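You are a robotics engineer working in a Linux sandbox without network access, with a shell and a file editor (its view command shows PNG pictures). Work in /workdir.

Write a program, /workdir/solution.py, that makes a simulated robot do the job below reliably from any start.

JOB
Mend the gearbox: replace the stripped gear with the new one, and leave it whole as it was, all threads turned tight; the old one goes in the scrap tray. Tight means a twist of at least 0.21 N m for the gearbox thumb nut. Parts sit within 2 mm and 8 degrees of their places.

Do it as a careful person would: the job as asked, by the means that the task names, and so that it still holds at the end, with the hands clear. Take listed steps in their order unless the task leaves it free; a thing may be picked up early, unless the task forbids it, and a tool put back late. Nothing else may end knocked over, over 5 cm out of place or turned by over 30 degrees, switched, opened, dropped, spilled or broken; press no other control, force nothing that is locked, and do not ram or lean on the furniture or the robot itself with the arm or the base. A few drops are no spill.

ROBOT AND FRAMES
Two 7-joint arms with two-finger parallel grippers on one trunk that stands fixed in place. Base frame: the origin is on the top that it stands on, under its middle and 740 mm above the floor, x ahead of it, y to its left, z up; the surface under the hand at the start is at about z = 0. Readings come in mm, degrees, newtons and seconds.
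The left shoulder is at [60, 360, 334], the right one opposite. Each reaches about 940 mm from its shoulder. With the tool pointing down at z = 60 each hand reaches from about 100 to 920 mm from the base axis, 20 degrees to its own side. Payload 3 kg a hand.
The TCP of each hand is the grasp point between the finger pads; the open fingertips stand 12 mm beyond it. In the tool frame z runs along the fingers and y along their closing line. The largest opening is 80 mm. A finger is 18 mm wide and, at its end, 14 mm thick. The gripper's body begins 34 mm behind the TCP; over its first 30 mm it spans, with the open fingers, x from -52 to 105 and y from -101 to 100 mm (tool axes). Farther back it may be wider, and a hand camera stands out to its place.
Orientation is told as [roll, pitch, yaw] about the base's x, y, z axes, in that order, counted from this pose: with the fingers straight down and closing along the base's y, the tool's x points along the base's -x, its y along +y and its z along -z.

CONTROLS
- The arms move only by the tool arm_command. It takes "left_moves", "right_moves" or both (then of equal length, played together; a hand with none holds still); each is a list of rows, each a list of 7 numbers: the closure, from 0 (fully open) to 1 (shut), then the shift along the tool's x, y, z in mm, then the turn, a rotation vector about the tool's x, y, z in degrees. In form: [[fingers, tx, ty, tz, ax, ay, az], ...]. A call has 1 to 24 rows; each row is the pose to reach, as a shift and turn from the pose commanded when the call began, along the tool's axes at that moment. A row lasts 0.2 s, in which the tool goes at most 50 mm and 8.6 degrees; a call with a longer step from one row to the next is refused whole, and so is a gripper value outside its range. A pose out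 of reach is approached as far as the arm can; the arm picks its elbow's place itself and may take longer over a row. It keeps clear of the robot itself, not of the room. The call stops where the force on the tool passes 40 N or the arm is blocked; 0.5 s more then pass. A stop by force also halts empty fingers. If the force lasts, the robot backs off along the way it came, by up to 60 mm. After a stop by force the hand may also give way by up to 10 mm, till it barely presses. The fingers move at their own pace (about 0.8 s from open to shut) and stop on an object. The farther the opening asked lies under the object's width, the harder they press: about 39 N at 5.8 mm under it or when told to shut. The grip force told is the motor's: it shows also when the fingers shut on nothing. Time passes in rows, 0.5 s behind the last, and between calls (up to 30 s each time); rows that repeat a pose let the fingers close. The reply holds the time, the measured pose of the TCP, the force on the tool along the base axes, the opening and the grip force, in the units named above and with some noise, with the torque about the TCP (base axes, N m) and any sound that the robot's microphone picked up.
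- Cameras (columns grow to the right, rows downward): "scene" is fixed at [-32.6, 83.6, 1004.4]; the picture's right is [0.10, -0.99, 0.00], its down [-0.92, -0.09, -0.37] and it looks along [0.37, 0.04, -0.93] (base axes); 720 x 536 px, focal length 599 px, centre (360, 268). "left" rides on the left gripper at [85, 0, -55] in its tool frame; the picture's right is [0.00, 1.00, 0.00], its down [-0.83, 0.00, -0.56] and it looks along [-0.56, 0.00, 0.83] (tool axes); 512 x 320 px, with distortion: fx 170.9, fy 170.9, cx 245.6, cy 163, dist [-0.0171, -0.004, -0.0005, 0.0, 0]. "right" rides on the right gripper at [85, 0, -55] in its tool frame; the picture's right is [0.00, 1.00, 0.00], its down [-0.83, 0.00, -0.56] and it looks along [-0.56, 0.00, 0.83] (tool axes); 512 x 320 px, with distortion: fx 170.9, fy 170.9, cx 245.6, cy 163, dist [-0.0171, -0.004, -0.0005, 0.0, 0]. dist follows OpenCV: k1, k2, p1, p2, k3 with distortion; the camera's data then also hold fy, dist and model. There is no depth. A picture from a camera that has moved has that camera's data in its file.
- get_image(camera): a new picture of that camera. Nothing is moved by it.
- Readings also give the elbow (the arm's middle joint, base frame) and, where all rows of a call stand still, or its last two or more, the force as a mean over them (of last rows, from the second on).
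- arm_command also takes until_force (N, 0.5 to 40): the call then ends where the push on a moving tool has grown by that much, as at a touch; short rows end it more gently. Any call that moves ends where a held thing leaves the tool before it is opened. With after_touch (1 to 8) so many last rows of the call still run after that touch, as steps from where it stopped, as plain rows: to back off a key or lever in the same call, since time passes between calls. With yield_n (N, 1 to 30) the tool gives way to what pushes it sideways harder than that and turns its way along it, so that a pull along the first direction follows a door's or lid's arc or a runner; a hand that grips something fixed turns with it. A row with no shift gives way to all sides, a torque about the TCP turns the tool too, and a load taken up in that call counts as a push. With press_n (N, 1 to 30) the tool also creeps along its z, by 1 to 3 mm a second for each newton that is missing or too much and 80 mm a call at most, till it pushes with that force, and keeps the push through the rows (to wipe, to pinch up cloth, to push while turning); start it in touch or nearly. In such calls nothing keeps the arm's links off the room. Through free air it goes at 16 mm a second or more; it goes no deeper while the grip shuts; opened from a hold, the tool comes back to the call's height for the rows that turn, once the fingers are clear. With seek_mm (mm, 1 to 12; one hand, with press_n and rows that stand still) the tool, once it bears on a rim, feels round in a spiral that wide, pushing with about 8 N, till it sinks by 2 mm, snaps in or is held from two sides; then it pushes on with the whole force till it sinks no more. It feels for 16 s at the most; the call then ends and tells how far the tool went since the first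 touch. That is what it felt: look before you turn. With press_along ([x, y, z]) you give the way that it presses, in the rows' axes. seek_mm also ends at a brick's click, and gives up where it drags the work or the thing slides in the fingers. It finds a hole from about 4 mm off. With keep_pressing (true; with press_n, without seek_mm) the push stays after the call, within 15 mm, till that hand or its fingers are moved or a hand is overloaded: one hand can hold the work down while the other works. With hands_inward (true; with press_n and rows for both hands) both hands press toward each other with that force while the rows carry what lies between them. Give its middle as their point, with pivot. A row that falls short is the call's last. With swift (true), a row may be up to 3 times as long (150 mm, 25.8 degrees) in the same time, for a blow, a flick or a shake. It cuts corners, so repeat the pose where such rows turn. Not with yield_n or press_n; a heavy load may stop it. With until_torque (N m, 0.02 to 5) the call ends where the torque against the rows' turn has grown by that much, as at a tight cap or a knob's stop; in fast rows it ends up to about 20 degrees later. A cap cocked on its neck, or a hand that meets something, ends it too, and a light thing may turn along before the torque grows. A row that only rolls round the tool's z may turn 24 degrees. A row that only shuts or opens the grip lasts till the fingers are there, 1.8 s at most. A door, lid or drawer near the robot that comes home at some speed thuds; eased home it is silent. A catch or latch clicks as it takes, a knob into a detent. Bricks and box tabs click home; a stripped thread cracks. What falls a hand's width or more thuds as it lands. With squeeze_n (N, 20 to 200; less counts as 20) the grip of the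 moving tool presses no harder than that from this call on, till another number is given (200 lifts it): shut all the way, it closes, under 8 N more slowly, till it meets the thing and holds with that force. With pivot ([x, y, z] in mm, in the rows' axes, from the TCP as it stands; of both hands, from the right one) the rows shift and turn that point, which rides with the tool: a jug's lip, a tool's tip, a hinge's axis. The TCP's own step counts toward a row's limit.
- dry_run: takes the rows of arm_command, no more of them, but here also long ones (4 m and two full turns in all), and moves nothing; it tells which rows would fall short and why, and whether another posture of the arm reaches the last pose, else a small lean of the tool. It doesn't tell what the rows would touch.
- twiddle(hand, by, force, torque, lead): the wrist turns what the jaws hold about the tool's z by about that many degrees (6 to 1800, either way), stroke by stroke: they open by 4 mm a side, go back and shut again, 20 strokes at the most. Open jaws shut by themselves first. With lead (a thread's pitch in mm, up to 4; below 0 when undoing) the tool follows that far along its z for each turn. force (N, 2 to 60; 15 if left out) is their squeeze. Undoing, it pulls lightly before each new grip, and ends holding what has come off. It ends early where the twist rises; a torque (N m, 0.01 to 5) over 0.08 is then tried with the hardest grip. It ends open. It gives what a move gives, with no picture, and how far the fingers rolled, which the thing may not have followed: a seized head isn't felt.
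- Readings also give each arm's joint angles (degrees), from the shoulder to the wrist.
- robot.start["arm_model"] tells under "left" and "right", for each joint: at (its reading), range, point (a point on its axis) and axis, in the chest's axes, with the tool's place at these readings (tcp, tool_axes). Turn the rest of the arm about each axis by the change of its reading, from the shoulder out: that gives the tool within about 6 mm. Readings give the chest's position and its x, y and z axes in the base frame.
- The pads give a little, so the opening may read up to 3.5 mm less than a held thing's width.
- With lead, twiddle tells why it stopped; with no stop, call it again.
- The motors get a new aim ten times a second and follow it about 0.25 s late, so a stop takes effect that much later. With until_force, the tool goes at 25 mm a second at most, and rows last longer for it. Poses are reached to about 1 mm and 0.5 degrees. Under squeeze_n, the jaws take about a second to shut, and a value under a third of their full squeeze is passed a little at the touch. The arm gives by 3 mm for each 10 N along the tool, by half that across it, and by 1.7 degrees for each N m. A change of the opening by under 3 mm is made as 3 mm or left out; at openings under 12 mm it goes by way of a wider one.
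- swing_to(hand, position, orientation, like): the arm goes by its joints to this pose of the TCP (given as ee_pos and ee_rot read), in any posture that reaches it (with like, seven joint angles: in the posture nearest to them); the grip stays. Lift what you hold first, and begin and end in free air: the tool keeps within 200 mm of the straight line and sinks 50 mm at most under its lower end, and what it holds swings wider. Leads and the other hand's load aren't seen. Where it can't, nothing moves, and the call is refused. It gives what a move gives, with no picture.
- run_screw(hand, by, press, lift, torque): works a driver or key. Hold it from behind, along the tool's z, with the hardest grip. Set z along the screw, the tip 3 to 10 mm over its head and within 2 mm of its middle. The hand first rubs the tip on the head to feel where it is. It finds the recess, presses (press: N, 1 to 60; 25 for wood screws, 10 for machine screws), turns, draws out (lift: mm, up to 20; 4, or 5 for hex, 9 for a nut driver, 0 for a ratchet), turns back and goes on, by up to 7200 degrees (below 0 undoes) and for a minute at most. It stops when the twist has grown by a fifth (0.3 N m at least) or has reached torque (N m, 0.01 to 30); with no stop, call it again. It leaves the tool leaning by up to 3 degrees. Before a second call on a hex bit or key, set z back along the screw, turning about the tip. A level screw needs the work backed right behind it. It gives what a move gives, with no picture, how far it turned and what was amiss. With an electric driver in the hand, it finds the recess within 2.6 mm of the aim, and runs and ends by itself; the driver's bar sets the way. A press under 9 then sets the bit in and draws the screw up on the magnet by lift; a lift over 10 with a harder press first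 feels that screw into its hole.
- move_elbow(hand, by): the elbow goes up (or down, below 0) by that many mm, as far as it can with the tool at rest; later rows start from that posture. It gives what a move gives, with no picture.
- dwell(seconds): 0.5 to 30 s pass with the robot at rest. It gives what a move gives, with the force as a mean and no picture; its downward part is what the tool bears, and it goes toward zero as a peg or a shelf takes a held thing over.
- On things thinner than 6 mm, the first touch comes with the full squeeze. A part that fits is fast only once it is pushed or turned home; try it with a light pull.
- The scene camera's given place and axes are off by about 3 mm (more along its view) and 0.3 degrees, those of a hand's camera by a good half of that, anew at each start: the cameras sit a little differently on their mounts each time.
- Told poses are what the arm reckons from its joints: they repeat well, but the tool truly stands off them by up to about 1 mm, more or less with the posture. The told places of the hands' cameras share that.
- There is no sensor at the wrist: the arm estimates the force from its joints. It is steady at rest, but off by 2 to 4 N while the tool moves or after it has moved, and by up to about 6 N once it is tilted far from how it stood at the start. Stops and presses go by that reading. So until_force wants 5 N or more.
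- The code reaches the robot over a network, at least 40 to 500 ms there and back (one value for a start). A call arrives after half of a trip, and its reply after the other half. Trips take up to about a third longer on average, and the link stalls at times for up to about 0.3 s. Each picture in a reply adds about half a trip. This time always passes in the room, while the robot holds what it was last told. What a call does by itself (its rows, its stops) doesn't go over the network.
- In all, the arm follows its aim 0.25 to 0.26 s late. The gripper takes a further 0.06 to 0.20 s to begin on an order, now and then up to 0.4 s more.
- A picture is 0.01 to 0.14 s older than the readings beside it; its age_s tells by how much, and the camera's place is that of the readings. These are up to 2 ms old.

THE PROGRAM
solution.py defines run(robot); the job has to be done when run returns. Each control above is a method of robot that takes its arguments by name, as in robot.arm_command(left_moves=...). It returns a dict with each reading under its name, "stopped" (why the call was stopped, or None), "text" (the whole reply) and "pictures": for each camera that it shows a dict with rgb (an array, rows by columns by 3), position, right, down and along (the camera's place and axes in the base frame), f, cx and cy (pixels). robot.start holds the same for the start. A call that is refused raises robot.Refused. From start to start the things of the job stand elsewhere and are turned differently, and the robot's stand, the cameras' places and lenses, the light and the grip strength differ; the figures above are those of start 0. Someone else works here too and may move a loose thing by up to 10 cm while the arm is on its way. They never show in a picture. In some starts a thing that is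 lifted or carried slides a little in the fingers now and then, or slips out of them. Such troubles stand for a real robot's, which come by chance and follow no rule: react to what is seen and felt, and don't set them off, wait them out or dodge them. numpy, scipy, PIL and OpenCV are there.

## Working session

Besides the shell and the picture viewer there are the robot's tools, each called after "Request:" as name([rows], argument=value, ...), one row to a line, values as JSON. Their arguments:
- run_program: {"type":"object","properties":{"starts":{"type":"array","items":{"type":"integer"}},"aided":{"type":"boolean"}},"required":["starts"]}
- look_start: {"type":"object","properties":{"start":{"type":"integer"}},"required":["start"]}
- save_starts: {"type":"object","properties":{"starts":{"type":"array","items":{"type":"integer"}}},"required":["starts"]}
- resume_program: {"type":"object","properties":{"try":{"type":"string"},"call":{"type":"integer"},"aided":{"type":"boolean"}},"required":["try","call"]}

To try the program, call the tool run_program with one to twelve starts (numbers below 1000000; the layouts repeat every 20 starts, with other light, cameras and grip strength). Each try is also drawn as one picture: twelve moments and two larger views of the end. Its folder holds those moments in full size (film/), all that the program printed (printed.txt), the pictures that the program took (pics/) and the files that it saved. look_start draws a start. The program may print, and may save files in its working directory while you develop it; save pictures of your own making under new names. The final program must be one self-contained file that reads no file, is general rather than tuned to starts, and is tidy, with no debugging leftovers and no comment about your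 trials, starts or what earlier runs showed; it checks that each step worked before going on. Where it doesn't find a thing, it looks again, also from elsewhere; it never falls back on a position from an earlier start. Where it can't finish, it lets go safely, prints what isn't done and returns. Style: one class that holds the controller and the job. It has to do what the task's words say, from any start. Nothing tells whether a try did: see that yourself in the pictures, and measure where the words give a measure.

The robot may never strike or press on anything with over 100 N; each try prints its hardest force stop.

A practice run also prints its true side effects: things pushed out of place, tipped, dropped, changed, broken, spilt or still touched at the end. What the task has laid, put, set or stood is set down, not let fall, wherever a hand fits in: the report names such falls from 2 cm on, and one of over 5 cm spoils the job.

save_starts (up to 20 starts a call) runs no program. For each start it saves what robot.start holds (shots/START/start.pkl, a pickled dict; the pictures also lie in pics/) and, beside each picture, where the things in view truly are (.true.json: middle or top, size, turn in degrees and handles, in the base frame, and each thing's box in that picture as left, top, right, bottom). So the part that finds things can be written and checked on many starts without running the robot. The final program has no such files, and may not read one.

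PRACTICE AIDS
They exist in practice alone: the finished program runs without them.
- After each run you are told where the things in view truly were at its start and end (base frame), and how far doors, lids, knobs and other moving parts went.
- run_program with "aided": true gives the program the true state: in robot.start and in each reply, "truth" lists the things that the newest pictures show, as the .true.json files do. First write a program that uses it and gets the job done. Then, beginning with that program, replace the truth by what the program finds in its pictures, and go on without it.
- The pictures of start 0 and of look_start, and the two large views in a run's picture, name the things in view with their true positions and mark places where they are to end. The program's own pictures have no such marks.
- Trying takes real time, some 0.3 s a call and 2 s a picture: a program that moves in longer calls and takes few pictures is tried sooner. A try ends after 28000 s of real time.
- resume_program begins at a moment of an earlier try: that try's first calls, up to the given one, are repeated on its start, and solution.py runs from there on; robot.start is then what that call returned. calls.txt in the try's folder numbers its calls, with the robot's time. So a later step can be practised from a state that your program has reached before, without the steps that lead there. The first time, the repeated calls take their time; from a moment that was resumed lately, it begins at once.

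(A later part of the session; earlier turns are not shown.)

```bash
cd /workdir; sed -n 1,420p dev/job.py
```

```text
# ---------------------------------------------------------------- the controller and the job

SIDES = {"left": 1, "right": -1}
OTHER = {"left": "right", "right": "left"}
SHOULDERS = {hand: np.array([60.0, 360.0 * side]) for hand, side in SIDES.items()}
TRAVEL_HEIGHT, SURVEY_HEIGHT = 120.0, 330.0
GATE = np.array([350.0, 0.0, 170.0])  # between the shoulders: here an arm rises or comes down
REST, REST_POSTURE = np.array([540.0, 330.0, 570.0]), [0, -10, 0, 95, 0, 95, 0]
# Where the hands meet to pass a part over, and how they stand there: face to face, with crossed fingers.
MEETING = np.array([400.0, 0.0, 290.0])
FACING = {"left": np.array([[-1.0, 0, 0], [0, 0, -1], [0, -1, 0]]),
          "right": np.array([[0.0, 1, 0], [0, 0, 1], [1, 0, 0]])}
AREA = np.array([310.0, 0.0]), np.array([300.0, 560.0])
SURVEY_POINTS = [(350, -50), (350, 120), (400, -130), (300, 20)]
GRIP_AXES = np.array([[0.0, 1, 0], [1, 0, 0], [0, 0, -1]])  # of a part held upright, in the tool's frame
PITCHES = range(-36, 61, 4)
APPROACH = 25.0
SHUT, LIGHT_GRIP = 0, NUT.width - 2
TIGHT, TIGHT_ENOUGH = 0.36, 0.27  # N m
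ATTEMPTS = 14

# Points on the palm, the camera and the wrist, in the tool's frame.
HAND = np.array([[x, y, np.interp(x, (-52, -44, 72, 105), (-45, -34, -34, -56))]
                 for x in np.linspace(-52, 105, 22) for y in np.linspace(-101, 101, 28)]
                + [[*xy, z] for xy in ring(56) for z in range(-220, -60, 20)])

# A tool pose, the pose and the width that a part has in the fingers there, by how much more they
# open on the way, and how welcome all that is.
Grip = namedtuple("Grip", "tool grasp width play bonus")


def fingers(opening):
    """Points on the fingers, which spread toward the palm, in the tool's frame."""
    depths = np.arange(12, -27, -6)
    inner, outer = np.interp(depths, (-26, -7), (12, 0)), np.interp(depths, (-26, -7, 12), (35, 16, 14))
    return np.array([[x, side * (opening / 2 + y), z] for side, x in product((1, -1), (-9, -3, 3, 9))
                     for z, *faces in zip(depths, inner, outer) for y in np.linspace(*faces, 3)])


def way_up(tool):
    """The steepest direction in which the fingers can slide off a part."""
    way = UP - tool.R[2, 1] * tool.R[:, 1]
    return way / way[2]


def disorder(angle):
    """How far a part at this tilt is from upright, or else from upside down, where it can be passed over."""
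    return min(angle, 225 - angle)


def is_high(pose):
    return pose.p[2] > GATE[2] + 30


class Mishap(Exception):
    """A step has gone wrong, and may be tried again."""


class GearboxMender:
    """Works with one arm at a time, while the other waits high up."""

    def __init__(self, robot):
        self.robot, self.readings = robot, robot.start
        self.rigs, self.mounts, self.openings = {}, {}, {}
        for self.hand in SIDES:
            picture, tool = robot.start["pictures"][self.hand], self.tool()
            self.rigs[self.hand] = Pose(to_local(tool, np.array(picture["position"])), camera_axes(picture) @ tool.R)
            self.openings[self.hand] = 80.0
        self.places = {}
        self.held = self.grasp = self.width = self.dropped = None
        self.free_mat = self.room = self.open_table = None
        self.views, self.tried_grips, self.searched = [], [], []
        self.in_doubt = False  # whether the part at hand may have tumbled

    # ------------------------------------------------------------ moving

    def reading(self, name):
        return self.readings[f"{self.hand}_{name}"]

    def tool(self):
        R = Rotation.from_euler("xyz", self.reading("ee_rot"), degrees=True).as_matrix()
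        return Pose(np.array(self.reading("ee_pos"), float), R @ TOOL_DOWN)

    def call(self, control, **arguments):
        try:
            self.readings = getattr(self.robot, control)(**arguments)
        except self.robot.Refused as refusal:
            raise Mishap(f"a move was refused: {refusal}") from refusal

    def command(self, rows, **options):
        """Play rows of opening, shift and turn; tells why they were stopped, if they were."""
        moves = [[1 - opening / 80, *map(float, motion)] for opening, *motion in rows]
        self.call("arm_command", **{f"{self.hand}_moves": moves}, **options)
        self.openings[self.hand] = rows[-1][0]
        if self.held:
            part = self.held
            self.places[part] = compose(self.tool(), self.grasp)
            if self.reading("gripper_width") < max(self.width - 5, 2):
                self.held, self.dropped = None, part
                raise Mishap(f"the {part.name} has slipped out of the fingers")
        return self.readings["stopped"]

    def roll(self, angles, **options):
        """Turn about the tool's axis through these angles, clockwise as seen from above."""
        return self.command([(self.openings[self.hand], 0, 0, 0, 0, 0, angle) for angle in angles], **options)

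    def set_fingers(self, opening):
        self.command([(opening, 0, 0, 0, 0, 0, 0)])

    def follow(self, waypoints, step=40, **options):
        """Go in straight lines through the waypoints; tells why the arm was stopped, if it was."""
        start = last = self.tool()
        path = []
        for goal in waypoints:
            distance, angle = gap(last, goal)
            count = int(max(distance / step, angle / 8)) + 1
            path += [between(last, goal, k / count) for k in range(1, count + 1)]
            last = goal
        while path:
            leg, path = path[:22], path[22:]
            steps = [compose(inverse(start), pose) for pose in leg]
            if stopped := self.command([(self.openings[self.hand], *p, *turn_vector(R)) for p, R in steps], **options):
                return stopped
            start = leg[-1]
        return None

    def go(self, waypoints, **options):
        if self.follow(waypoints, **options) or self.miss(waypoints[-1]) > 8:
            raise Mishap("the hand did not get where it was sent")

    def feel(self, shift, step=1.5, force=7):
        """Go slowly by a shift in the base frame; tells whether something was met on the way."""
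        tool = self.tool()
        return bool(self.follow([Pose(tool.p + shift, tool.R)], step, until_force=force))

    def miss(self, goal):
        return max(gap(self.tool(), goal))

    def settle(self, goal):
        """Go to a pose nearby and correct what the arm has missed it by."""
        self.follow([goal], 10)
        for _ in range(3):
            tool = self.tool()
            if apart(tool, goal) < 0.5 and self.miss(goal) < 1.2:
                return
            if np.linalg.norm(self.reading("contact_force")) > 14:
                raise Mishap("the hand has met something")
            self.follow([between(tool, goal, 0.6)])
        if self.miss(goal) > 2.5:
            raise Mishap("the hand cannot be set in place")

    def reach_margin(self, xy, hand=None):
        """How far points lie inside the ring that an arm works well in."""
        radius = np.linalg.norm(xy[..., :2] - SHOULDERS[hand or self.hand], axis=-1)
        return np.minimum(radius - 325, 790 - radius)

    def easy_yaw(self, xy):
        """The tool's yaw at a point with the wrist in the middle of its range."""
        return bearing(xy[:2] - SHOULDERS[self.hand]) - 12 * SIDES[self.hand]

    def at_ease(self, point):
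        return pointing_down(point[:2], point[2], self.easy_yaw(point))

    def wrist_turn(self, pose):
        """How far a pose is turned from the easy yaw; the wrist goes farther one way than the other."""
        middle = -33 * SIDES[self.hand]
        return middle + wrap(heading(pose.R @ TOOL_DOWN) - self.easy_yaw(pose.p) - middle)

    def strain(self, pose):
        """How awkward a pose is for the wrist: it turns within limits, and leans best away from the shoulder."""
        turned = -SIDES[self.hand] * self.wrist_turn(pose)
        outward, sideways, _ = np.degrees(-pose.R[:, 2]) @ turn(bearing(pose.p[:2] - SHOULDERS[self.hand]) * UP)
        return (np.interp(turned, (-147, -115, -97, -67, 0, 67, 97, 185, 213), (600, 130, 35, 4, 0, 4, 35, 75, 600))
                + 8 * max(-outward - 6, 0) + 0.04 * sideways ** 2 + 5 * max(-self.reach_margin(backed(pose, 220).p), 0))

    def raise_elbow(self):
        """Bring the elbow back to the top if it has swung out, where it could meet a wall."""
        tool, shoulder = self.tool(), SHOULDERS[self.hand]
        sideways = direction(bearing(tool.p[:2] - shoulder) + 90) @ (self.reading("elbow")[:2] - shoulder)
        if abs(sideways) > 90 and tilt(tool) > 170:
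            self.call("move_elbow", hand=self.hand, by=200)

    def travel(self, goal):
        """Go up, across above all things and wide of the shoulder, and then gently down to a pose."""
        start = self.tool()
        up, down = (raised(pose, max(TRAVEL_HEIGHT - pose.p[2], 0)) for pose in (start, goal))
        # A repeated pose keeps the arm from cutting the corner there.
        waypoints = [up, up] if up.p[2] > start.p[2] + 3 else []
        wrist_turns = self.wrist_turn(start), self.wrist_turn(goal)
        changes_level = is_high(start) != is_high(goal)
        if changes_level or apart(start, goal) > 60 or np.ptp(wrist_turns) > 120:
            middle = GATE if changes_level else (up.p + down.p) / 2
            xy = away_from(SHOULDERS[self.hand], middle[:2], 330)
            waypoints.append(pointing_down(xy, middle[2], self.easy_yaw(xy) + np.mean(wrist_turns)))
        self.go([*waypoints, down])
        self.raise_elbow()
        if goal.p[2] < down.p[2] - 3:
            self.go([goal], step=5, until_force=14)

    def rest(self):
        """Take the arm out of the other's way, with its elbow tucked in."""
        if not is_high(self.tool()):
            self.travel(self.at_ease(GATE))
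        place = REST * [1, SIDES[self.hand], 1]
        self.call("swing_to", hand=self.hand, position=place.tolist(), orientation=[0, 0, 0], like=REST_POSTURE)
        if np.linalg.norm(self.tool().p - place) > 20:
            raise Mishap("the arm did not get out of the way")

    def use(self, hand):
        if hand != self.hand:
            self.rest()
            self.hand, self.views = hand, []

    def best_hand(self, *poses):
        """The hand that reaches all these poses best; the one at work if it reaches them at all."""
        margins = {hand: min(self.reach_margin(pose.p, hand) for pose in poses) for hand in SIDES}
        hand = self.hand if margins[self.hand] >= 0 else max(margins, key=margins.get)
        return hand, margins[hand]

    def roomiest(self, grips, part):
        """Of these grips on a part, the one that leaves most room for fingers, palm and wrist."""
        bodies, best, best_merit = self.bodies(part), None, -np.inf
        eases = [grip.bonus - self.strain(grip.tool) for grip in grips]
        for k in np.argsort(eases)[::-1]:
            if eases[k] <= best_merit:
                break
            grip = grips[k]
            hand = to_base(grip.tool, HAND)
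            finger_gap = clearance(bodies, to_base(grip.tool, fingers(grip.width + grip.play))).min()
            merit = (eases[k] - 60 * sum(max(gap(grip.tool, tried)) < 15 for tried in self.tried_grips)
                     + np.interp(finger_gap, (-30, 0, 2, 6), (-6000, -300, -48, 0))
                     + np.interp(clearance(bodies, hand).min(), (-70, 4, 8, 12), (-9000, -300, -50, 0))
                     + np.interp(self.on_map(self.room, hand).min(), (-200, 0, 25), (-4000, -100, 0)))
            if merit > best_merit:
                best, best_merit = grip, merit
        if best is None:
            raise Mishap(f"the {part.name} offers no grip")
        return best

    # ------------------------------------------------------------ looking

    def look(self):
        picture = self.robot.get_image(camera=self.hand)["pictures"][self.hand]
        return make_view(picture, self.tool().p, self.rigs[self.hand], self.mounts.get(self.hand, np.zeros(6)),
                         self.reading("gripper_width") + 5)

    def bodies(self, but=None):
        return [(pose, thing.solids) for thing, pose in self.places.items() if thing is not but]

    def on_map(self, layer, points):
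        cells = np.moveaxis(points[..., :2] - AREA[0] + AREA[1], -1, 0) / CELL
        return ndimage.map_coordinates(layer, cells, order=1, cval=-50)

    def on_stud(self, thing):
        return apart(self.places[thing], self.places[GEARBOX]) < 3 and tilt(self.places[thing]) < 6

    def height(self, part):
        return self.places[part].p[2] - self.places[GEARBOX].p[2]

    def seat(self, part, height=None):
        return compose(self.places[GEARBOX], upright([0, 0], part.seat if height is None else height))

    def note_gearbox(self, pose):
        """Take a new pose of the gearbox, which carries along what is on its stud."""
        motion = compose(pose, inverse(self.places[GEARBOX]))
        for thing in [thing for thing in self.places if thing is not self.held and self.on_stud(thing)]:
            self.places[thing] = compose(motion, self.places[thing])
        self.places[GEARBOX] = pose

    def survey(self, wanted=None):
        """Find the gearbox, the trays and the free mat from high above, and the part that is wanted."""
        for xy in SURVEY_POINTS:
            self.travel(pointing_down(np.array(xy) * [1, -SIDES[self.hand]], SURVEY_HEIGHT, lean=(0, 20)))
            view = self.look()
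            found = {thing: likely_places(view, thing, *AREA) for thing in (GEARBOX, SCRAP_TRAY, SPARES_TRAY)}
            found = {thing: places[0][1] for thing, places in found.items() if places and places[0][0] > 0.55}
            if GEARBOX not in found or SCRAP_TRAY not in found:
                continue
            gearbox = fit([view], GEARBOX, found.pop(GEARBOX), (4, 4, 0, 0, 0, 4), self.bodies(GEARBOX)).pose
            self.places.setdefault(GEARBOX, gearbox)
            self.note_gearbox(gearbox)
            self.places.update(found)
            self.map_table(view)
            if wanted is None:
                return
            if place := next((lead for lead in self.leads(view, wanted) if not self.was_searched(lead)), None):
                self.places[wanted] = place
                return
        self.searched = []
        raise Mishap(f"the {wanted.name if wanted else 'gearbox or the scrap tray'} is not to be seen")

    def map_table(self, view):
        """Note how far each point is from anything on the mat, from what is foreign to the job and from tall things."""
        points = at_height(level_grid(*AREA), 0)
        bare = ndimage.median_filter(plan_view(view, "mat", points), 3) > 0.5
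        foreign = ~bare & ~hidden(self.bodies(), points, camera(view)[0], 14)
        self.free_mat = distance_from(~bare)
        if self.open_table is None:
            self.open_table = distance_from(foreign)
        # Tall things are those that are wider than any part and reach to the border of the map.
        patches, _ = ndimage.label(distance_from(np.pad(foreign, 14, constant_values=True)) < -30)
        self.room = np.min([distance_from(patches == patches[0, 0])[14:-14, 14:-14] - 30]
                           + [np.linalg.norm(points[..., :2] - xy, axis=-1) - 130 for xy in SHOULDERS.values()], axis=0)

    def was_searched(self, place):
        return any(apart(place, other) < 40 for other in self.searched)

    def leads(self, view, part):
        """The places where a picture from high above suggests a part, the likeliest first."""
        if place := self.search(view, part, *AREA, least_quality=0.2):
            yield place
        grid = level_grid(*AREA)
        shown = colour_space(view, part, at_height(grid, 10)[:, :, None], self.places[GEARBOX])[..., 0]
        shown = ndimage.gaussian_filter(shown, part.solids[-1].half_x / 4 / CELL)
        shown *= np.minimum(self.open_table, self.room) > 3
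        for xy in grid[shown > 0.2][np.argsort(-shown[shown > 0.2])]:
            yield upright(xy, 0)
        if part in self.places:
            yield self.seat(part)

    def search(self, view, part, middle, half_size, least_quality=0.6):
        """Where a picture shows a part lying upright on the table; None if nowhere."""
        gearbox, fits = (self.places[GEARBOX], GEARBOX.solids), []

        def allowed(points):
            free = self.on_map(np.minimum(self.open_table, self.room) if self.in_doubt else self.room, points) > 10
            return free & ~hidden([gearbox], points, camera(view)[0])

        for score, guess in likely_places(view, part, middle, half_size, 2, allowed):
            found = fit([view], part, guess, (3, 3, 2, 2, 2, 4 if part is BAR else 0), self.bodies(part))
            if found.quality >= least_quality:
                fits.append((score + found.quality, found.pose))
        return max(fits, key=lambda entry: entry[0])[1] if fits else None

    def search_askew(self, views, part):
        """Where pictures from several sides show a part, whichever way up it lies; None if nowhere."""
        bodies, middle = self.bodies(part), self.places[part].p[:2]
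        cells = np.stack([at_height(level_grid(middle, (130, 130)), z) for z in np.arange(-5, 115, CELL)], 2)
        taken = (clearance(bodies, cells) < -1) | (cells[..., 2] < -1) | (self.on_map(self.room, cells) < -20)
        spaces = [np.where(taken, -2, colour_space(view, part, cells, self.places[GEARBOX])) for view in views]
        rate, dense = coverage(views, part, cells, spaces), ndimage.gaussian_filter(np.mean(spaces, 0), 1.5)
        model, slack = two_faced(part), np.array([4, 4, 4, 15, 15, 10 if part is BAR else 0])
        guesses = [(pose, slack / 4) for pose in lying_flat(views[0], part, middle, (130, 130))]
        for guess in climb(rate, cells[dense >= dense.max() - 0.5]):
            rough = fit(views, model, backed(guess, rim_centre(part)[2]), slack, bodies).pose
            guesses += [(rough, slack / 2), (turned_over(part, rough), slack / 2)][:1 if part is BAR else 2]
        best, best_merit = None, 0.52
        for guess in guesses:
            pose, quality, _ = fit(views, model, *guess, bodies)
            points = to_base(pose, skin(part))
            support = min(points[:, 2].min(), clearance(bodies, points).min())
            covered = rate(to_base(pose, rim_centre(part))[None], pose.R[None])[0]
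            merit = quality + 0.5 * covered - 0.06 * np.clip(abs(support) - 1.5, 0, 8)
            if merit > best_merit:
                best, best_merit = pose, merit
        return turned_over(part, best) if best and part is BAR and tilt(best) > 90 else best

    def search_stud(self, view, part):
        """Where a picture shows a part on the stud; None if it is not there."""
        slack = (0.3, 0.3, 3, 1, 1, 2 if part is BAR else 0)
        found = best_fit(fit([view], part, self.seat(part, height), slack, self.bodies(part))
                         for height in np.arange(part.seat, STUD_TOP + 2, 6))
        if found.quality < 0.6:
            return None
        local = compose(inverse(self.places[GEARBOX]), found.pose)
        return spun(self.seat(part, max(local.p[2], part.seat)), heading(local.R))

    def search_tray(self, view):
        """Where a picture shows the scrap tray round its last place; None if nowhere."""
        found = likely_places(view, SCRAP_TRAY, self.places[SCRAP_TRAY].p[:2], (130, 130))
        return found[0][1] if found and found[0][0] >= 0.6 else None

    def viewpoint(self, place, swing=0):
        """A pose from which the camera sees a place, drawn back from tall things and into reach as far as need be."""
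        yaw, inward = self.easy_yaw(place.p) + swing, direction(bearing(GATE - place.p))
        poses = [pointing_down(place.p[:2] + 25 * direction(yaw + more) + back * inward, TRAVEL_HEIGHT, yaw + more)
                 for back in range(0, 150, 15) for more in (0, 25, -25)]
        return max(poses, key=lambda pose: min(self.on_map(self.room, to_base(pose, HAND)).min(), -10)
                   + min(self.reach_margin(pose.p), -5))

    def measure_gearbox(self, view):
        """Measure the gearbox anew from close by, unless a fallen part may be covering it."""
        found = fit([view], GEARBOX, self.places[GEARBOX], (3, 3, 0, 0, 0, 3), self.bodies(GEARBOX))
        if found.quality >= 0.6:
            self.note_gearbox(found.pose)
        elif not self.in_doubt:
            self.survey()
            raise Mishap("the gearbox is not where it was")

    def measure_loose(self, view, part):
        """Measure a loose part anew, from close by and from where it was found."""
        slack = np.array([3, 3, 5, 4, 4, 3 if part is BAR else 0])
        place = fit([*self.views, view], part, self.places[part], slack, self.bodies(part)).pose
        if fit([view], part, place, slack / 4, self.bodies(part)).quality < 0.5:
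            raise Mishap(f"the {part.name} is no longer where it was")
        self.places[part] = place if tilt(place) > 3 else upright(place.p[:2], max(place.p[2], 0), heading(place.R))

    def calibrate(self):
        """Learn how the hand's camera sits on its mount, from three views of the gearbox."""
        gearbox, views = self.places[GEARBOX], []
        for swing in (75, 0, -75):
            yaw = self.easy_yaw(gearbox.p) + swing
            self.travel(pointing_down(gearbox.p[:2] + 35 * direction(yaw), TRAVEL_HEIGHT, yaw))
            views.append(self.look())
        for _ in range(2):
            gearbox, quality, mount = fit(views, GEARBOX, gearbox, (5, 5, 0, 0, 0, 4), self.bodies(GEARBOX),
                                          (2, 2, 2, 0.3, 0.3, 0.3))
        if quality < 0.6:
            self.survey()
            raise Mishap("the gearbox is not where it was")
        self.mounts[self.hand] = mount
        self.note_gearbox(gearbox)

    def examine(self, part):
        """Look for a part round its last place, from three sides if need be; None if it is not there."""
        self.views = []
        for swing in (0, 70, -70):
            self.travel(self.viewpoint(self.places[part], swing))
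```

```bash
cd /workdir; sed -n 421,840p dev/job.py
```

```text
            view = self.look()
            self.views.append(view)
            if apart(self.places[part], self.places[GEARBOX]) < 100:
                self.measure_gearbox(view)
                if place := self.search_stud(view, part):
                    return place
            if not self.in_doubt and (place := self.search(view, part, self.places[part].p[:2], (150, 150))):
                return place
        return self.search_askew(self.views, part)

    def locate(self, part, onward):
        """Find a part from above, with the hand that is to take it on to the pose onward."""
        for _ in range(6):
            if self.was_searched(self.places[part]):
                self.survey(part)
            hand, margin = self.best_hand(self.places[part], onward)
            self.use(hand if margin >= 0 else self.best_hand(self.places[part])[0])
            if self.hand not in self.mounts and self.reach_margin(self.places[GEARBOX].p) >= 0:
                self.calibrate()
            last = self.places[part]
            self.searched.append(last)
            if place := self.examine(part):
                change = heading(place.R.T @ last.R)
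                self.places[part] = spun(place, change - wrap(change, part.period))
                if apart(place, last) < 40:
                    self.in_doubt, self.searched = tilt(place) > 5, []
                    return
                self.searched = [other for other in self.searched if apart(place, other) >= 40]
        raise Mishap(f"the {part.name} was not found")

    def holds_square(self):
        return self.width < self.held.width + 3 and gap(self.grasp, Pose(UP, GRIP_AXES))[1] < 3.5

    def measure_grasp(self, view):
        """See how the held part lies in the fingers, where it may have slid down or tipped."""
        part, tool = self.held, view["tool"]
        found = best_fit(fit([view], part, compose(tool, raised(self.grasp, slide)), (0.2, 0.1, 2, 3, 0.1, 0.1))
                         for slide in (0, 3, 6, 9))
        seen = compose(inverse(tool), found.pose)
        if found.quality < 0.55 or tilt(seen) < 176.5:
            raise Mishap(f"the {part.name} does not lie well in the fingers")
        if abs(slide := seen.p[2] - self.grasp.p[2]) > 1.2:
            self.grasp = raised(self.grasp, slide)
        self.places[part] = compose(self.tool(), self.grasp)

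    def measure_nut(self):
        view = self.look()
        self.measure_gearbox(view)
        if not (place := self.search_stud(view, NUT)):
            raise Mishap("the thumb nut is not on the stud")
        self.places[NUT] = place

    def meshing_turn(self, view):
        """The turn at which the middle gear's teeth fall between those of both its neighbours."""
        total = 0j
        for neighbour in (PINION, PLATFORM):
            phase = tooth_phase([view], neighbour, self.places[GEARBOX], self.bodies())
            total += np.exp(1j * np.radians(180 - phase * neighbour.teeth))
        return np.degrees(np.angle(total)) / 24

    # ------------------------------------------------------------ taking and putting

    def plain_grips(self, part, place, play, grasp=None):
        """The grips along a part's axis, one for each turn that leaves it looking the same.

        The bar is best kept the way round that it was."""
        grasp = grasp or Pose(part.depth * UP, GRIP_AXES)
        return [Grip(compose(spun(place, yaw), inverse(grasp)), grasp, part.width, play,
                     150 * (part is BAR and yaw == 0)) for yaw in np.arange(0, 360, part.period)]

    def spans(self, part, place):
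        """Where fingers can close on a part: the line, the middle, how far behind that the tool stays, and a bonus.

        Fingers that close along neither a diameter nor the axis turn the part in a way that is not known."""
        level, middle = at_height(direction(np.arange(0, 180, 15)), 0), skin(part)[:, 2].max() / 2 * UP
        if part is BAR:
            diameters, level = [place.R[:, 0]], []
        elif 8 < tilt(place) < 172:
            diameters = [np.cross(UP, place.R[:, 2]) / np.sin(np.radians(tilt(place)))]
        else:
            diameters, level = level, []
        kinds = [(diameters, rim_centre(part), (4, 9), 0), ([place.R[:, 2]], middle, (4, 9, 16), 0),
                 (level, middle, (4, 9), -250)]
        for along in (0, 18, -18, 34, -34) if part is BAR else (0,):
            for axes, centre, backs, bonus in kinds:
                for axis, back in product(axes, backs):
                    yield axis, to_base(place, centre + [0, along, 0]), back, bonus - 2 * back - 0.7 * abs(along)

    def other_grips(self, part, place):
        """The grips across a loose part's rim or faces, which are the better the more they lean toward its top."""
        foot, grips = lowest(part, place), []
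        for (axis, centre, back, bonus), way in product(self.spans(part, place), (1, -1)):
            roll, width = way * np.degrees(np.arcsin(np.clip(axis[2], -1, 1))), np.ptp(skin(part) @ place.R.T @ axis)
            for pitch in PITCHES if abs(roll) < 50 else ():
                tool = pointing_down(centre[:2], centre[2], bearing(way * axis) - 90, (np.clip(roll, -30, 30), pitch))
                tool = backed(tool, back)
                tool = raised(tool, max(foot + 1.5 - to_base(tool, fingers(width))[:, 2].min(), 0))
                if to_base(tool, HAND)[:, 2].min() > min(foot, TRAY_FLOOR) + 2:
                    grasp = compose(inverse(tool), place)
                    worth = bonus - 80 - 2.5 * disorder(180 - tilt(grasp))
                    grips += [Grip(tool, grasp, width, 14, worth), Grip(tool, grasp, width, 6, worth - 25)]
        return grips

    def ways_to_grip(self, part):
        place = self.places[part]
        if self.on_stud(part):
            return self.plain_grips(part, place, part.play)
        plain = self.plain_grips(part, place, 14) if tilt(place) < 35 else []
        return plain + [grip._replace(play=6, bonus=grip.bonus - 25) for grip in plain] + self.other_grips(part, place)

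    def nearest(self, grips, pose):
        return min(grips, key=lambda grip: sum(gap(grip.tool, pose)))

    def reach_for(self, part):
        """Set the open fingers round a part, after a last look at it from close by; tells the grip."""
        grip = self.roomiest(self.ways_to_grip(part), part)
        self.tried_grips.append(grip.tool)
        self.set_fingers(grip.width + grip.play)
        self.travel(Pose(grip.tool.p + APPROACH * way_up(grip.tool), grip.tool.R))
        last = self.places[part]
        if self.on_stud(part):
            self.measure_gearbox(self.look())
        elif tilt(last) < 35:
            self.measure_loose(self.look(), part)
        goal = compose(self.places[part], compose(inverse(last), grip.tool))
        goal = raised(goal, max(1 - to_base(goal, fingers(grip.width))[:, 2].min(), 0))
        self.settle(Pose(goal.p + APPROACH * way_up(goal), goal.R))
        self.feel(-APPROACH * way_up(goal), step=2.5, force=8)
        if self.tool().p[2] > goal.p[2] + 3.5:
            raise Mishap(f"the fingers met something beside the {part.name}")
        return grip

    def pick(self, part):
        grip = self.reach_for(part)
        if part is NUT and self.on_stud(part):
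            self.run_nut(-1)
        self.set_fingers(SHUT)
        self.width = self.reading("gripper_width")
        if not (4 if self.in_doubt else grip.width - 5) < self.width < grip.width + (6 if self.in_doubt else 1.5):
            raise Mishap(f"the fingers did not close well on the {part.name}")
        along, _, depth = to_local(self.tool(), self.places[part].p)
        self.held, self.grasp = part, Pose(np.array([along, grip.grasp.p[1], depth]), grip.grasp.R)
        self.dropped, self.tried_grips = None, []
        self.lift()

    def lift(self):
        """Draw the held part straight up, off the gearbox or off the table."""
        part = self.held
        foot = lowest(part, self.places[part])
        if self.feel((STUD_TOP + 6 - foot if foot > BODY.top - 5 else 15) * UP, step=3, force=12):
            self.release()
            raise Mishap(f"the {part.name} is stuck")

    def release(self):
        part, self.held = self.held, None
        self.set_fingers(self.width + 1 + part.play)

    def ways_to_set_down(self, spots, floor):
        """The held part's grips at these spots (pairs of a bonus and a point), the better the more upright it is."""
        part, tools = self.held, []
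        for lean in [(0, pitch) for pitch in PITCHES] + [(24, 0), (-24, 0)]:
            tool = pointing_down([0, 0], 0, 0, lean)
            tool = raised(tool, floor - lowest(part, compose(tool, self.grasp)))
            if lean == (0, 0) or to_base(tool, HAND)[:, 2].min() > floor + 1.5:
                tools.append((disorder(tilt(compose(tool, self.grasp))), lean, tool))
        unleant = next(askew for askew, lean, _ in tools if lean == (0, 0))
        grips = []
        for (askew, _, tool), (bonus, xy), yaw in product(tools, spots, range(0, 360, 15)):
            if askew <= unleant:
                goal = compose(upright(xy, 0, yaw), tool)
                change = heading(self.places[GEARBOX].R.T @ goal.R @ self.grasp.R)
                keeps_ends = 75 * direction(change)[0] * (part is BAR)
                grips.append(Grip(goal, self.grasp, self.width, part.play, bonus + keeps_ends - 3 * askew))
        return grips

    def set_down(self, spots, floor):
        part = self.held
        goal = self.roomiest(self.ways_to_set_down(spots, floor), part).tool
        self.travel(raised(goal, TRAVEL_HEIGHT - goal.p[2]))
        if not self.feel((goal.p[2] + 14 - TRAVEL_HEIGHT) * UP, step=5, force=10):
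            self.feel(-20 * UP)
        if self.tool().p[2] > goal.p[2] + 13:
            self.tried_grips.append(goal)
            self.survey()
            raise Mishap(f"something is in the way where the {part.name} was to lie")
        self.release()

    def park(self, onward=GEARBOX):
        """Set the held part down on free mat, in reach of the hand that is to take it onward."""
        grid, gearbox = level_grid(*AREA)[::8, ::8].reshape(-1, 2), self.places[GEARBOX]
        from_gearbox = outside(BODY, to_local(gearbox, at_height(grid, 0))[:, :2])
        margins = [self.on_map(self.free_mat, grid) - (60 if self.held is BAR else 40),
                   self.on_map(self.room, grid) - 105, from_gearbox - 90]
        margins += [self.reach_margin(grid, hand) - 20 for hand in (self.hand, self.best_hand(self.places[onward])[0])]
        margins += [np.linalg.norm(grid - place.p[:2], axis=1) - 100
                    for thing, place in self.places.items() if thing is not self.held]
        merit = np.min(margins, axis=0).clip(None, 8) - 0.06 * from_gearbox
        self.set_down([(5 * merit[k], grid[k]) for k in np.argsort(-merit)[:10]], 0)

    def pass_over(self):
        """Give a part that is held upside down to the other hand, which so gets it the right way up."""
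        part, keeper, leaver = self.held, self.hand, OTHER[self.hand]
        self.travel(self.at_ease(MEETING))
        self.go([Pose(MEETING, FACING[keeper])])
        goal = backed(Pose(self.places[part].p, FACING[leaver]), part.depth)
        self.hand, self.held, self.views = leaver, None, []
        try:
            self.set_fingers(part.width + 14)
            self.go([backed(goal, 160), backed(goal, 40)])
            self.follow([goal], 3, until_force=10)
            self.set_fingers(SHUT)
            if abs(self.reading("gripper_width") - part.width) < 3.5:
                keeper, leaver = leaver, keeper
                self.grasp, self.width = Pose(part.depth * UP, GRIP_AXES), self.reading("gripper_width")
        finally:
            self.hand = leaver
            self.set_fingers(80)
            self.follow([backed(self.tool(), 120)], 15)
            self.rest()
            self.hand, self.held = keeper, part
            self.go([self.at_ease(MEETING)])

    def scrap(self):
        for _ in range(4):
            last = self.places[SCRAP_TRAY]
            self.travel(self.viewpoint(last))
            if not (tray := self.search_tray(self.look())):
                self.survey()
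                continue
            self.places[SCRAP_TRAY] = tray
            if apart(tray, last) < 25:
                return self.set_down([(0, tray.p[:2])], TRAY_FLOOR)
        raise Mishap("the scrap tray was not found")

    def fit_on(self):
        """Slide the held part down the stud to its seat; the nut is then run down its thread."""
        part = self.held
        if not self.holds_square():
            return self.park()
        seated = self.roomiest(self.plain_grips(part, self.seat(part), part.play, self.grasp), part).tool
        self.travel(raised(seated, STUD_TOP + 13 - part.seat))
        view = self.look()
        self.measure_gearbox(view)
        self.measure_grasp(view)
        above = spun(self.seat(part, STUD_TOP + 5), self.meshing_turn(view) if part is NEW_GEAR else 0)
        self.settle(self.nearest(self.plain_grips(part, above, part.play, self.grasp), self.tool()).tool)

        end = THREAD_START if part is NUT else part.seat
        for attempt in range(1, 6):
            self.feel((end - 4 - self.height(part)) * UP)
            if self.height(part) < end + 2.5:
                break
            if self.height(part) < PINION.top + 4:
                self.roll(attempt * np.array([1.5, 3, 1.5, 0, -1.5, -3, -1.5, 0]), press_n=5)
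            else:
                self.roll([0, 0], press_n=7, seek_mm=2 + attempt)
        else:
            self.lift()
            raise Mishap(f"the {part.name} does not go down the stud")
        if part is NUT:
            self.roll(np.linspace(0, 90 + self.wrist_turn(self.tool()), 10), press_n=4)
        self.release()
        if part is NUT:
            self.measure_nut()
            if self.height(NUT) > THREAD_START + 2.5:
                raise Mishap("the thumb nut has not reached its thread")
            self.run_nut(1)

    # ------------------------------------------------------------ the nut

    def turn_back(self, wrist_turn, foot):
        """Open the fingers, turn the wrist back and set them level with the nut."""
        opening = NUT.width + NUT.play
        tool = self.tool()
        back, sink = self.wrist_turn(tool) - wrist_turn, tool.p[2] - self.seat(NUT, foot).p[2] - NUT.depth
        rows = [(opening, 0, 0, 0, 0, 0, angle) for angle in np.linspace(0, back, int(abs(back) / 23) + 2)]
        if self.command(rows + [(opening, 0, 0, sink, 0, 0, back)]):
            raise Mishap("the fingers met something beside the thumb nut")

    def run_nut(self, way):
        """Turn the nut by half turns until it is seen off its thread (way -1) or nearly down (way 1)."""
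        end, grip, spare_strokes, near = (NUT.seat, LIGHT_GRIP, -1, 2) if way > 0 else (THREAD_START, SHUT, 2, 0.8)
        for _ in range(3):
            start = min(self.height(NUT), THREAD_START)
            for stroke in range(int(abs(end - start) / (LEAD / 2)) + spare_strokes):
                foot = min(start - way * stroke * LEAD / 2, THREAD_START)
                self.turn_back(way * 90, foot)
                catching = dict(press_n=4) if way > 0 and foot > THREAD_START - LEAD else {}
                if self.command([(grip, 0, 0, 0, 0, 0, angle) for angle in np.linspace(0, way * 180, 9)], **catching):
                    raise Mishap("the thumb nut does not turn")
            self.turn_back(0, end)
            self.measure_nut()
            if way * (self.height(NUT) - end) < near:
                return
        raise Mishap("the thumb nut has not got to the end of its thread")

    def twist(self, angle):
        """Turn on by a little and read the torque against that."""
        self.roll([angle])
        return self.reading("ft_torque")[2]

    def tighten(self):
        """Turn the nut on in small steps; tells whether it was felt to be tight and then seen on its seat."""
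        if not self.bring(NUT, GEARBOX, self.is_seated, self.fit_on):
            return False
        self.reach_for(NUT)
        for _ in range(5):
            self.turn_back(90, NUT.seat)
            idle = np.mean([self.twist(3) for _ in range(6)])
            self.set_fingers(SHUT)
            twists, strained = [0] * 4, 0
            while self.wrist_turn(self.tool()) > -90 and np.mean(twists[-4:]) < TIGHT and strained < 16:
                twists.append(self.twist(3 if max(twists[-2:]) > 0.2 else 10) - idle)
                strained += np.mean(twists[-4:]) > TIGHT_ENOUGH
            self.set_fingers(NUT.width + NUT.play)
            if np.mean(twists[-4:]) >= TIGHT or strained >= 8:
                self.locate(NUT, self.places[GEARBOX])
                return self.is_seated(NUT, 1.3)
        return False

    # ------------------------------------------------------------ the job

    def is_aside(self, part):
        place = self.places[part]
        return tilt(place) < 10 and clearance(self.bodies(part), to_base(place, skin(part))).min() > 4

    def is_scrapped(self, part):
        tray = self.search_tray(self.views[0]) or self.places[SCRAP_TRAY]
        points = to_local(tray, to_base(self.places[part], skin(part)))
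        return part is not self.dropped and np.abs(points[:, :2]).max() < 67 and points[:, 2].min() < TRAY_FLOOR + 6

    def is_seated(self, part, within=2.2):
        return self.on_stud(part) and self.height(part) < part.seat + within

    def bring(self, part, onward, arrived, deliver):
        """Tells whether a part is seen to have arrived; if it has not, takes it there or to the other hand."""
        self.locate(part, self.places[onward])
        if arrived(part):
            return True
        self.pick(part)
        if part is not OLD_GEAR and tilt(self.grasp) < 15:
            self.pass_over()
            self.park(onward)
        elif self.best_hand(self.places[onward])[0] == self.hand:
            deliver()
        else:
            self.park(onward)
        return False

    def find_things(self):
        self.hand = "left"
        self.use("right")
        self.survey(NEW_GEAR)
        self.places.update({part: self.seat(part) for part in (NUT, BAR, OLD_GEAR)})
        return True

    def free_hand(self):
        """Get out of whatever a step that went wrong has left the hand in."""
        if not self.held and self.openings[self.hand] < NUT.width:
            self.set_fingers(max(self.reading("gripper_width"), NUT.width) + NUT.play)
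        if self.in_doubt and self.tool().p[2] < TRAVEL_HEIGHT - 10:
            self.follow([raised(self.tool(), 12)], 4)
        if self.held:
            self.park()

    def attempt(self, step):
        """Repeat a step until it tells that it is done."""
        self.in_doubt, self.tried_grips, self.searched = False, [], []
        for _ in range(ATTEMPTS):
            try:
                self.free_hand()
                if step():
                    return True
            except Mishap as mishap:
                print(f"Trying again: {mishap}.")
                self.in_doubt = True
        return False

    def stand_clear(self):
        self.rest()
        return True

    def let_go(self):
        """Lower a part that could not be put anywhere until it touches, and leave it there."""
        try:
            self.feel(-self.tool().p[2] * UP, step=5, force=10)
            self.release()
            self.rest()
        except Mishap as mishap:
            print(f"Giving up: {mishap}.")

    def mend(self):
        steps = {
            "find the gearbox, the new gear and the scrap tray": self.find_things,
            "take off the thumb nut": partial(self.bring, NUT, GEARBOX, self.is_aside, self.park),
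            "take off the bridge bar": partial(self.bring, BAR, GEARBOX, self.is_aside, self.park),
            "scrap the stripped gear": partial(self.bring, OLD_GEAR, SCRAP_TRAY, self.is_scrapped, self.scrap),
            "fit the new gear": partial(self.bring, NEW_GEAR, GEARBOX, self.is_seated, self.fit_on),
            "put the bridge bar back": partial(self.bring, BAR, GEARBOX, self.is_seated, self.fit_on),
            "put the thumb nut back and turn it tight": self.tighten,
        }
        to_do = list(steps)
        while to_do and self.attempt(steps[to_do[0]]):
            to_do.pop(0)
        if not self.attempt(self.stand_clear):
            to_do.append("take the hand clear")
        if self.held:
            self.let_go()
        print(f"Not done: {'; '.join(to_do)}." if to_do else "The gearbox is mended.")


def run(robot):
    GearboxMender(robot).mend()
```

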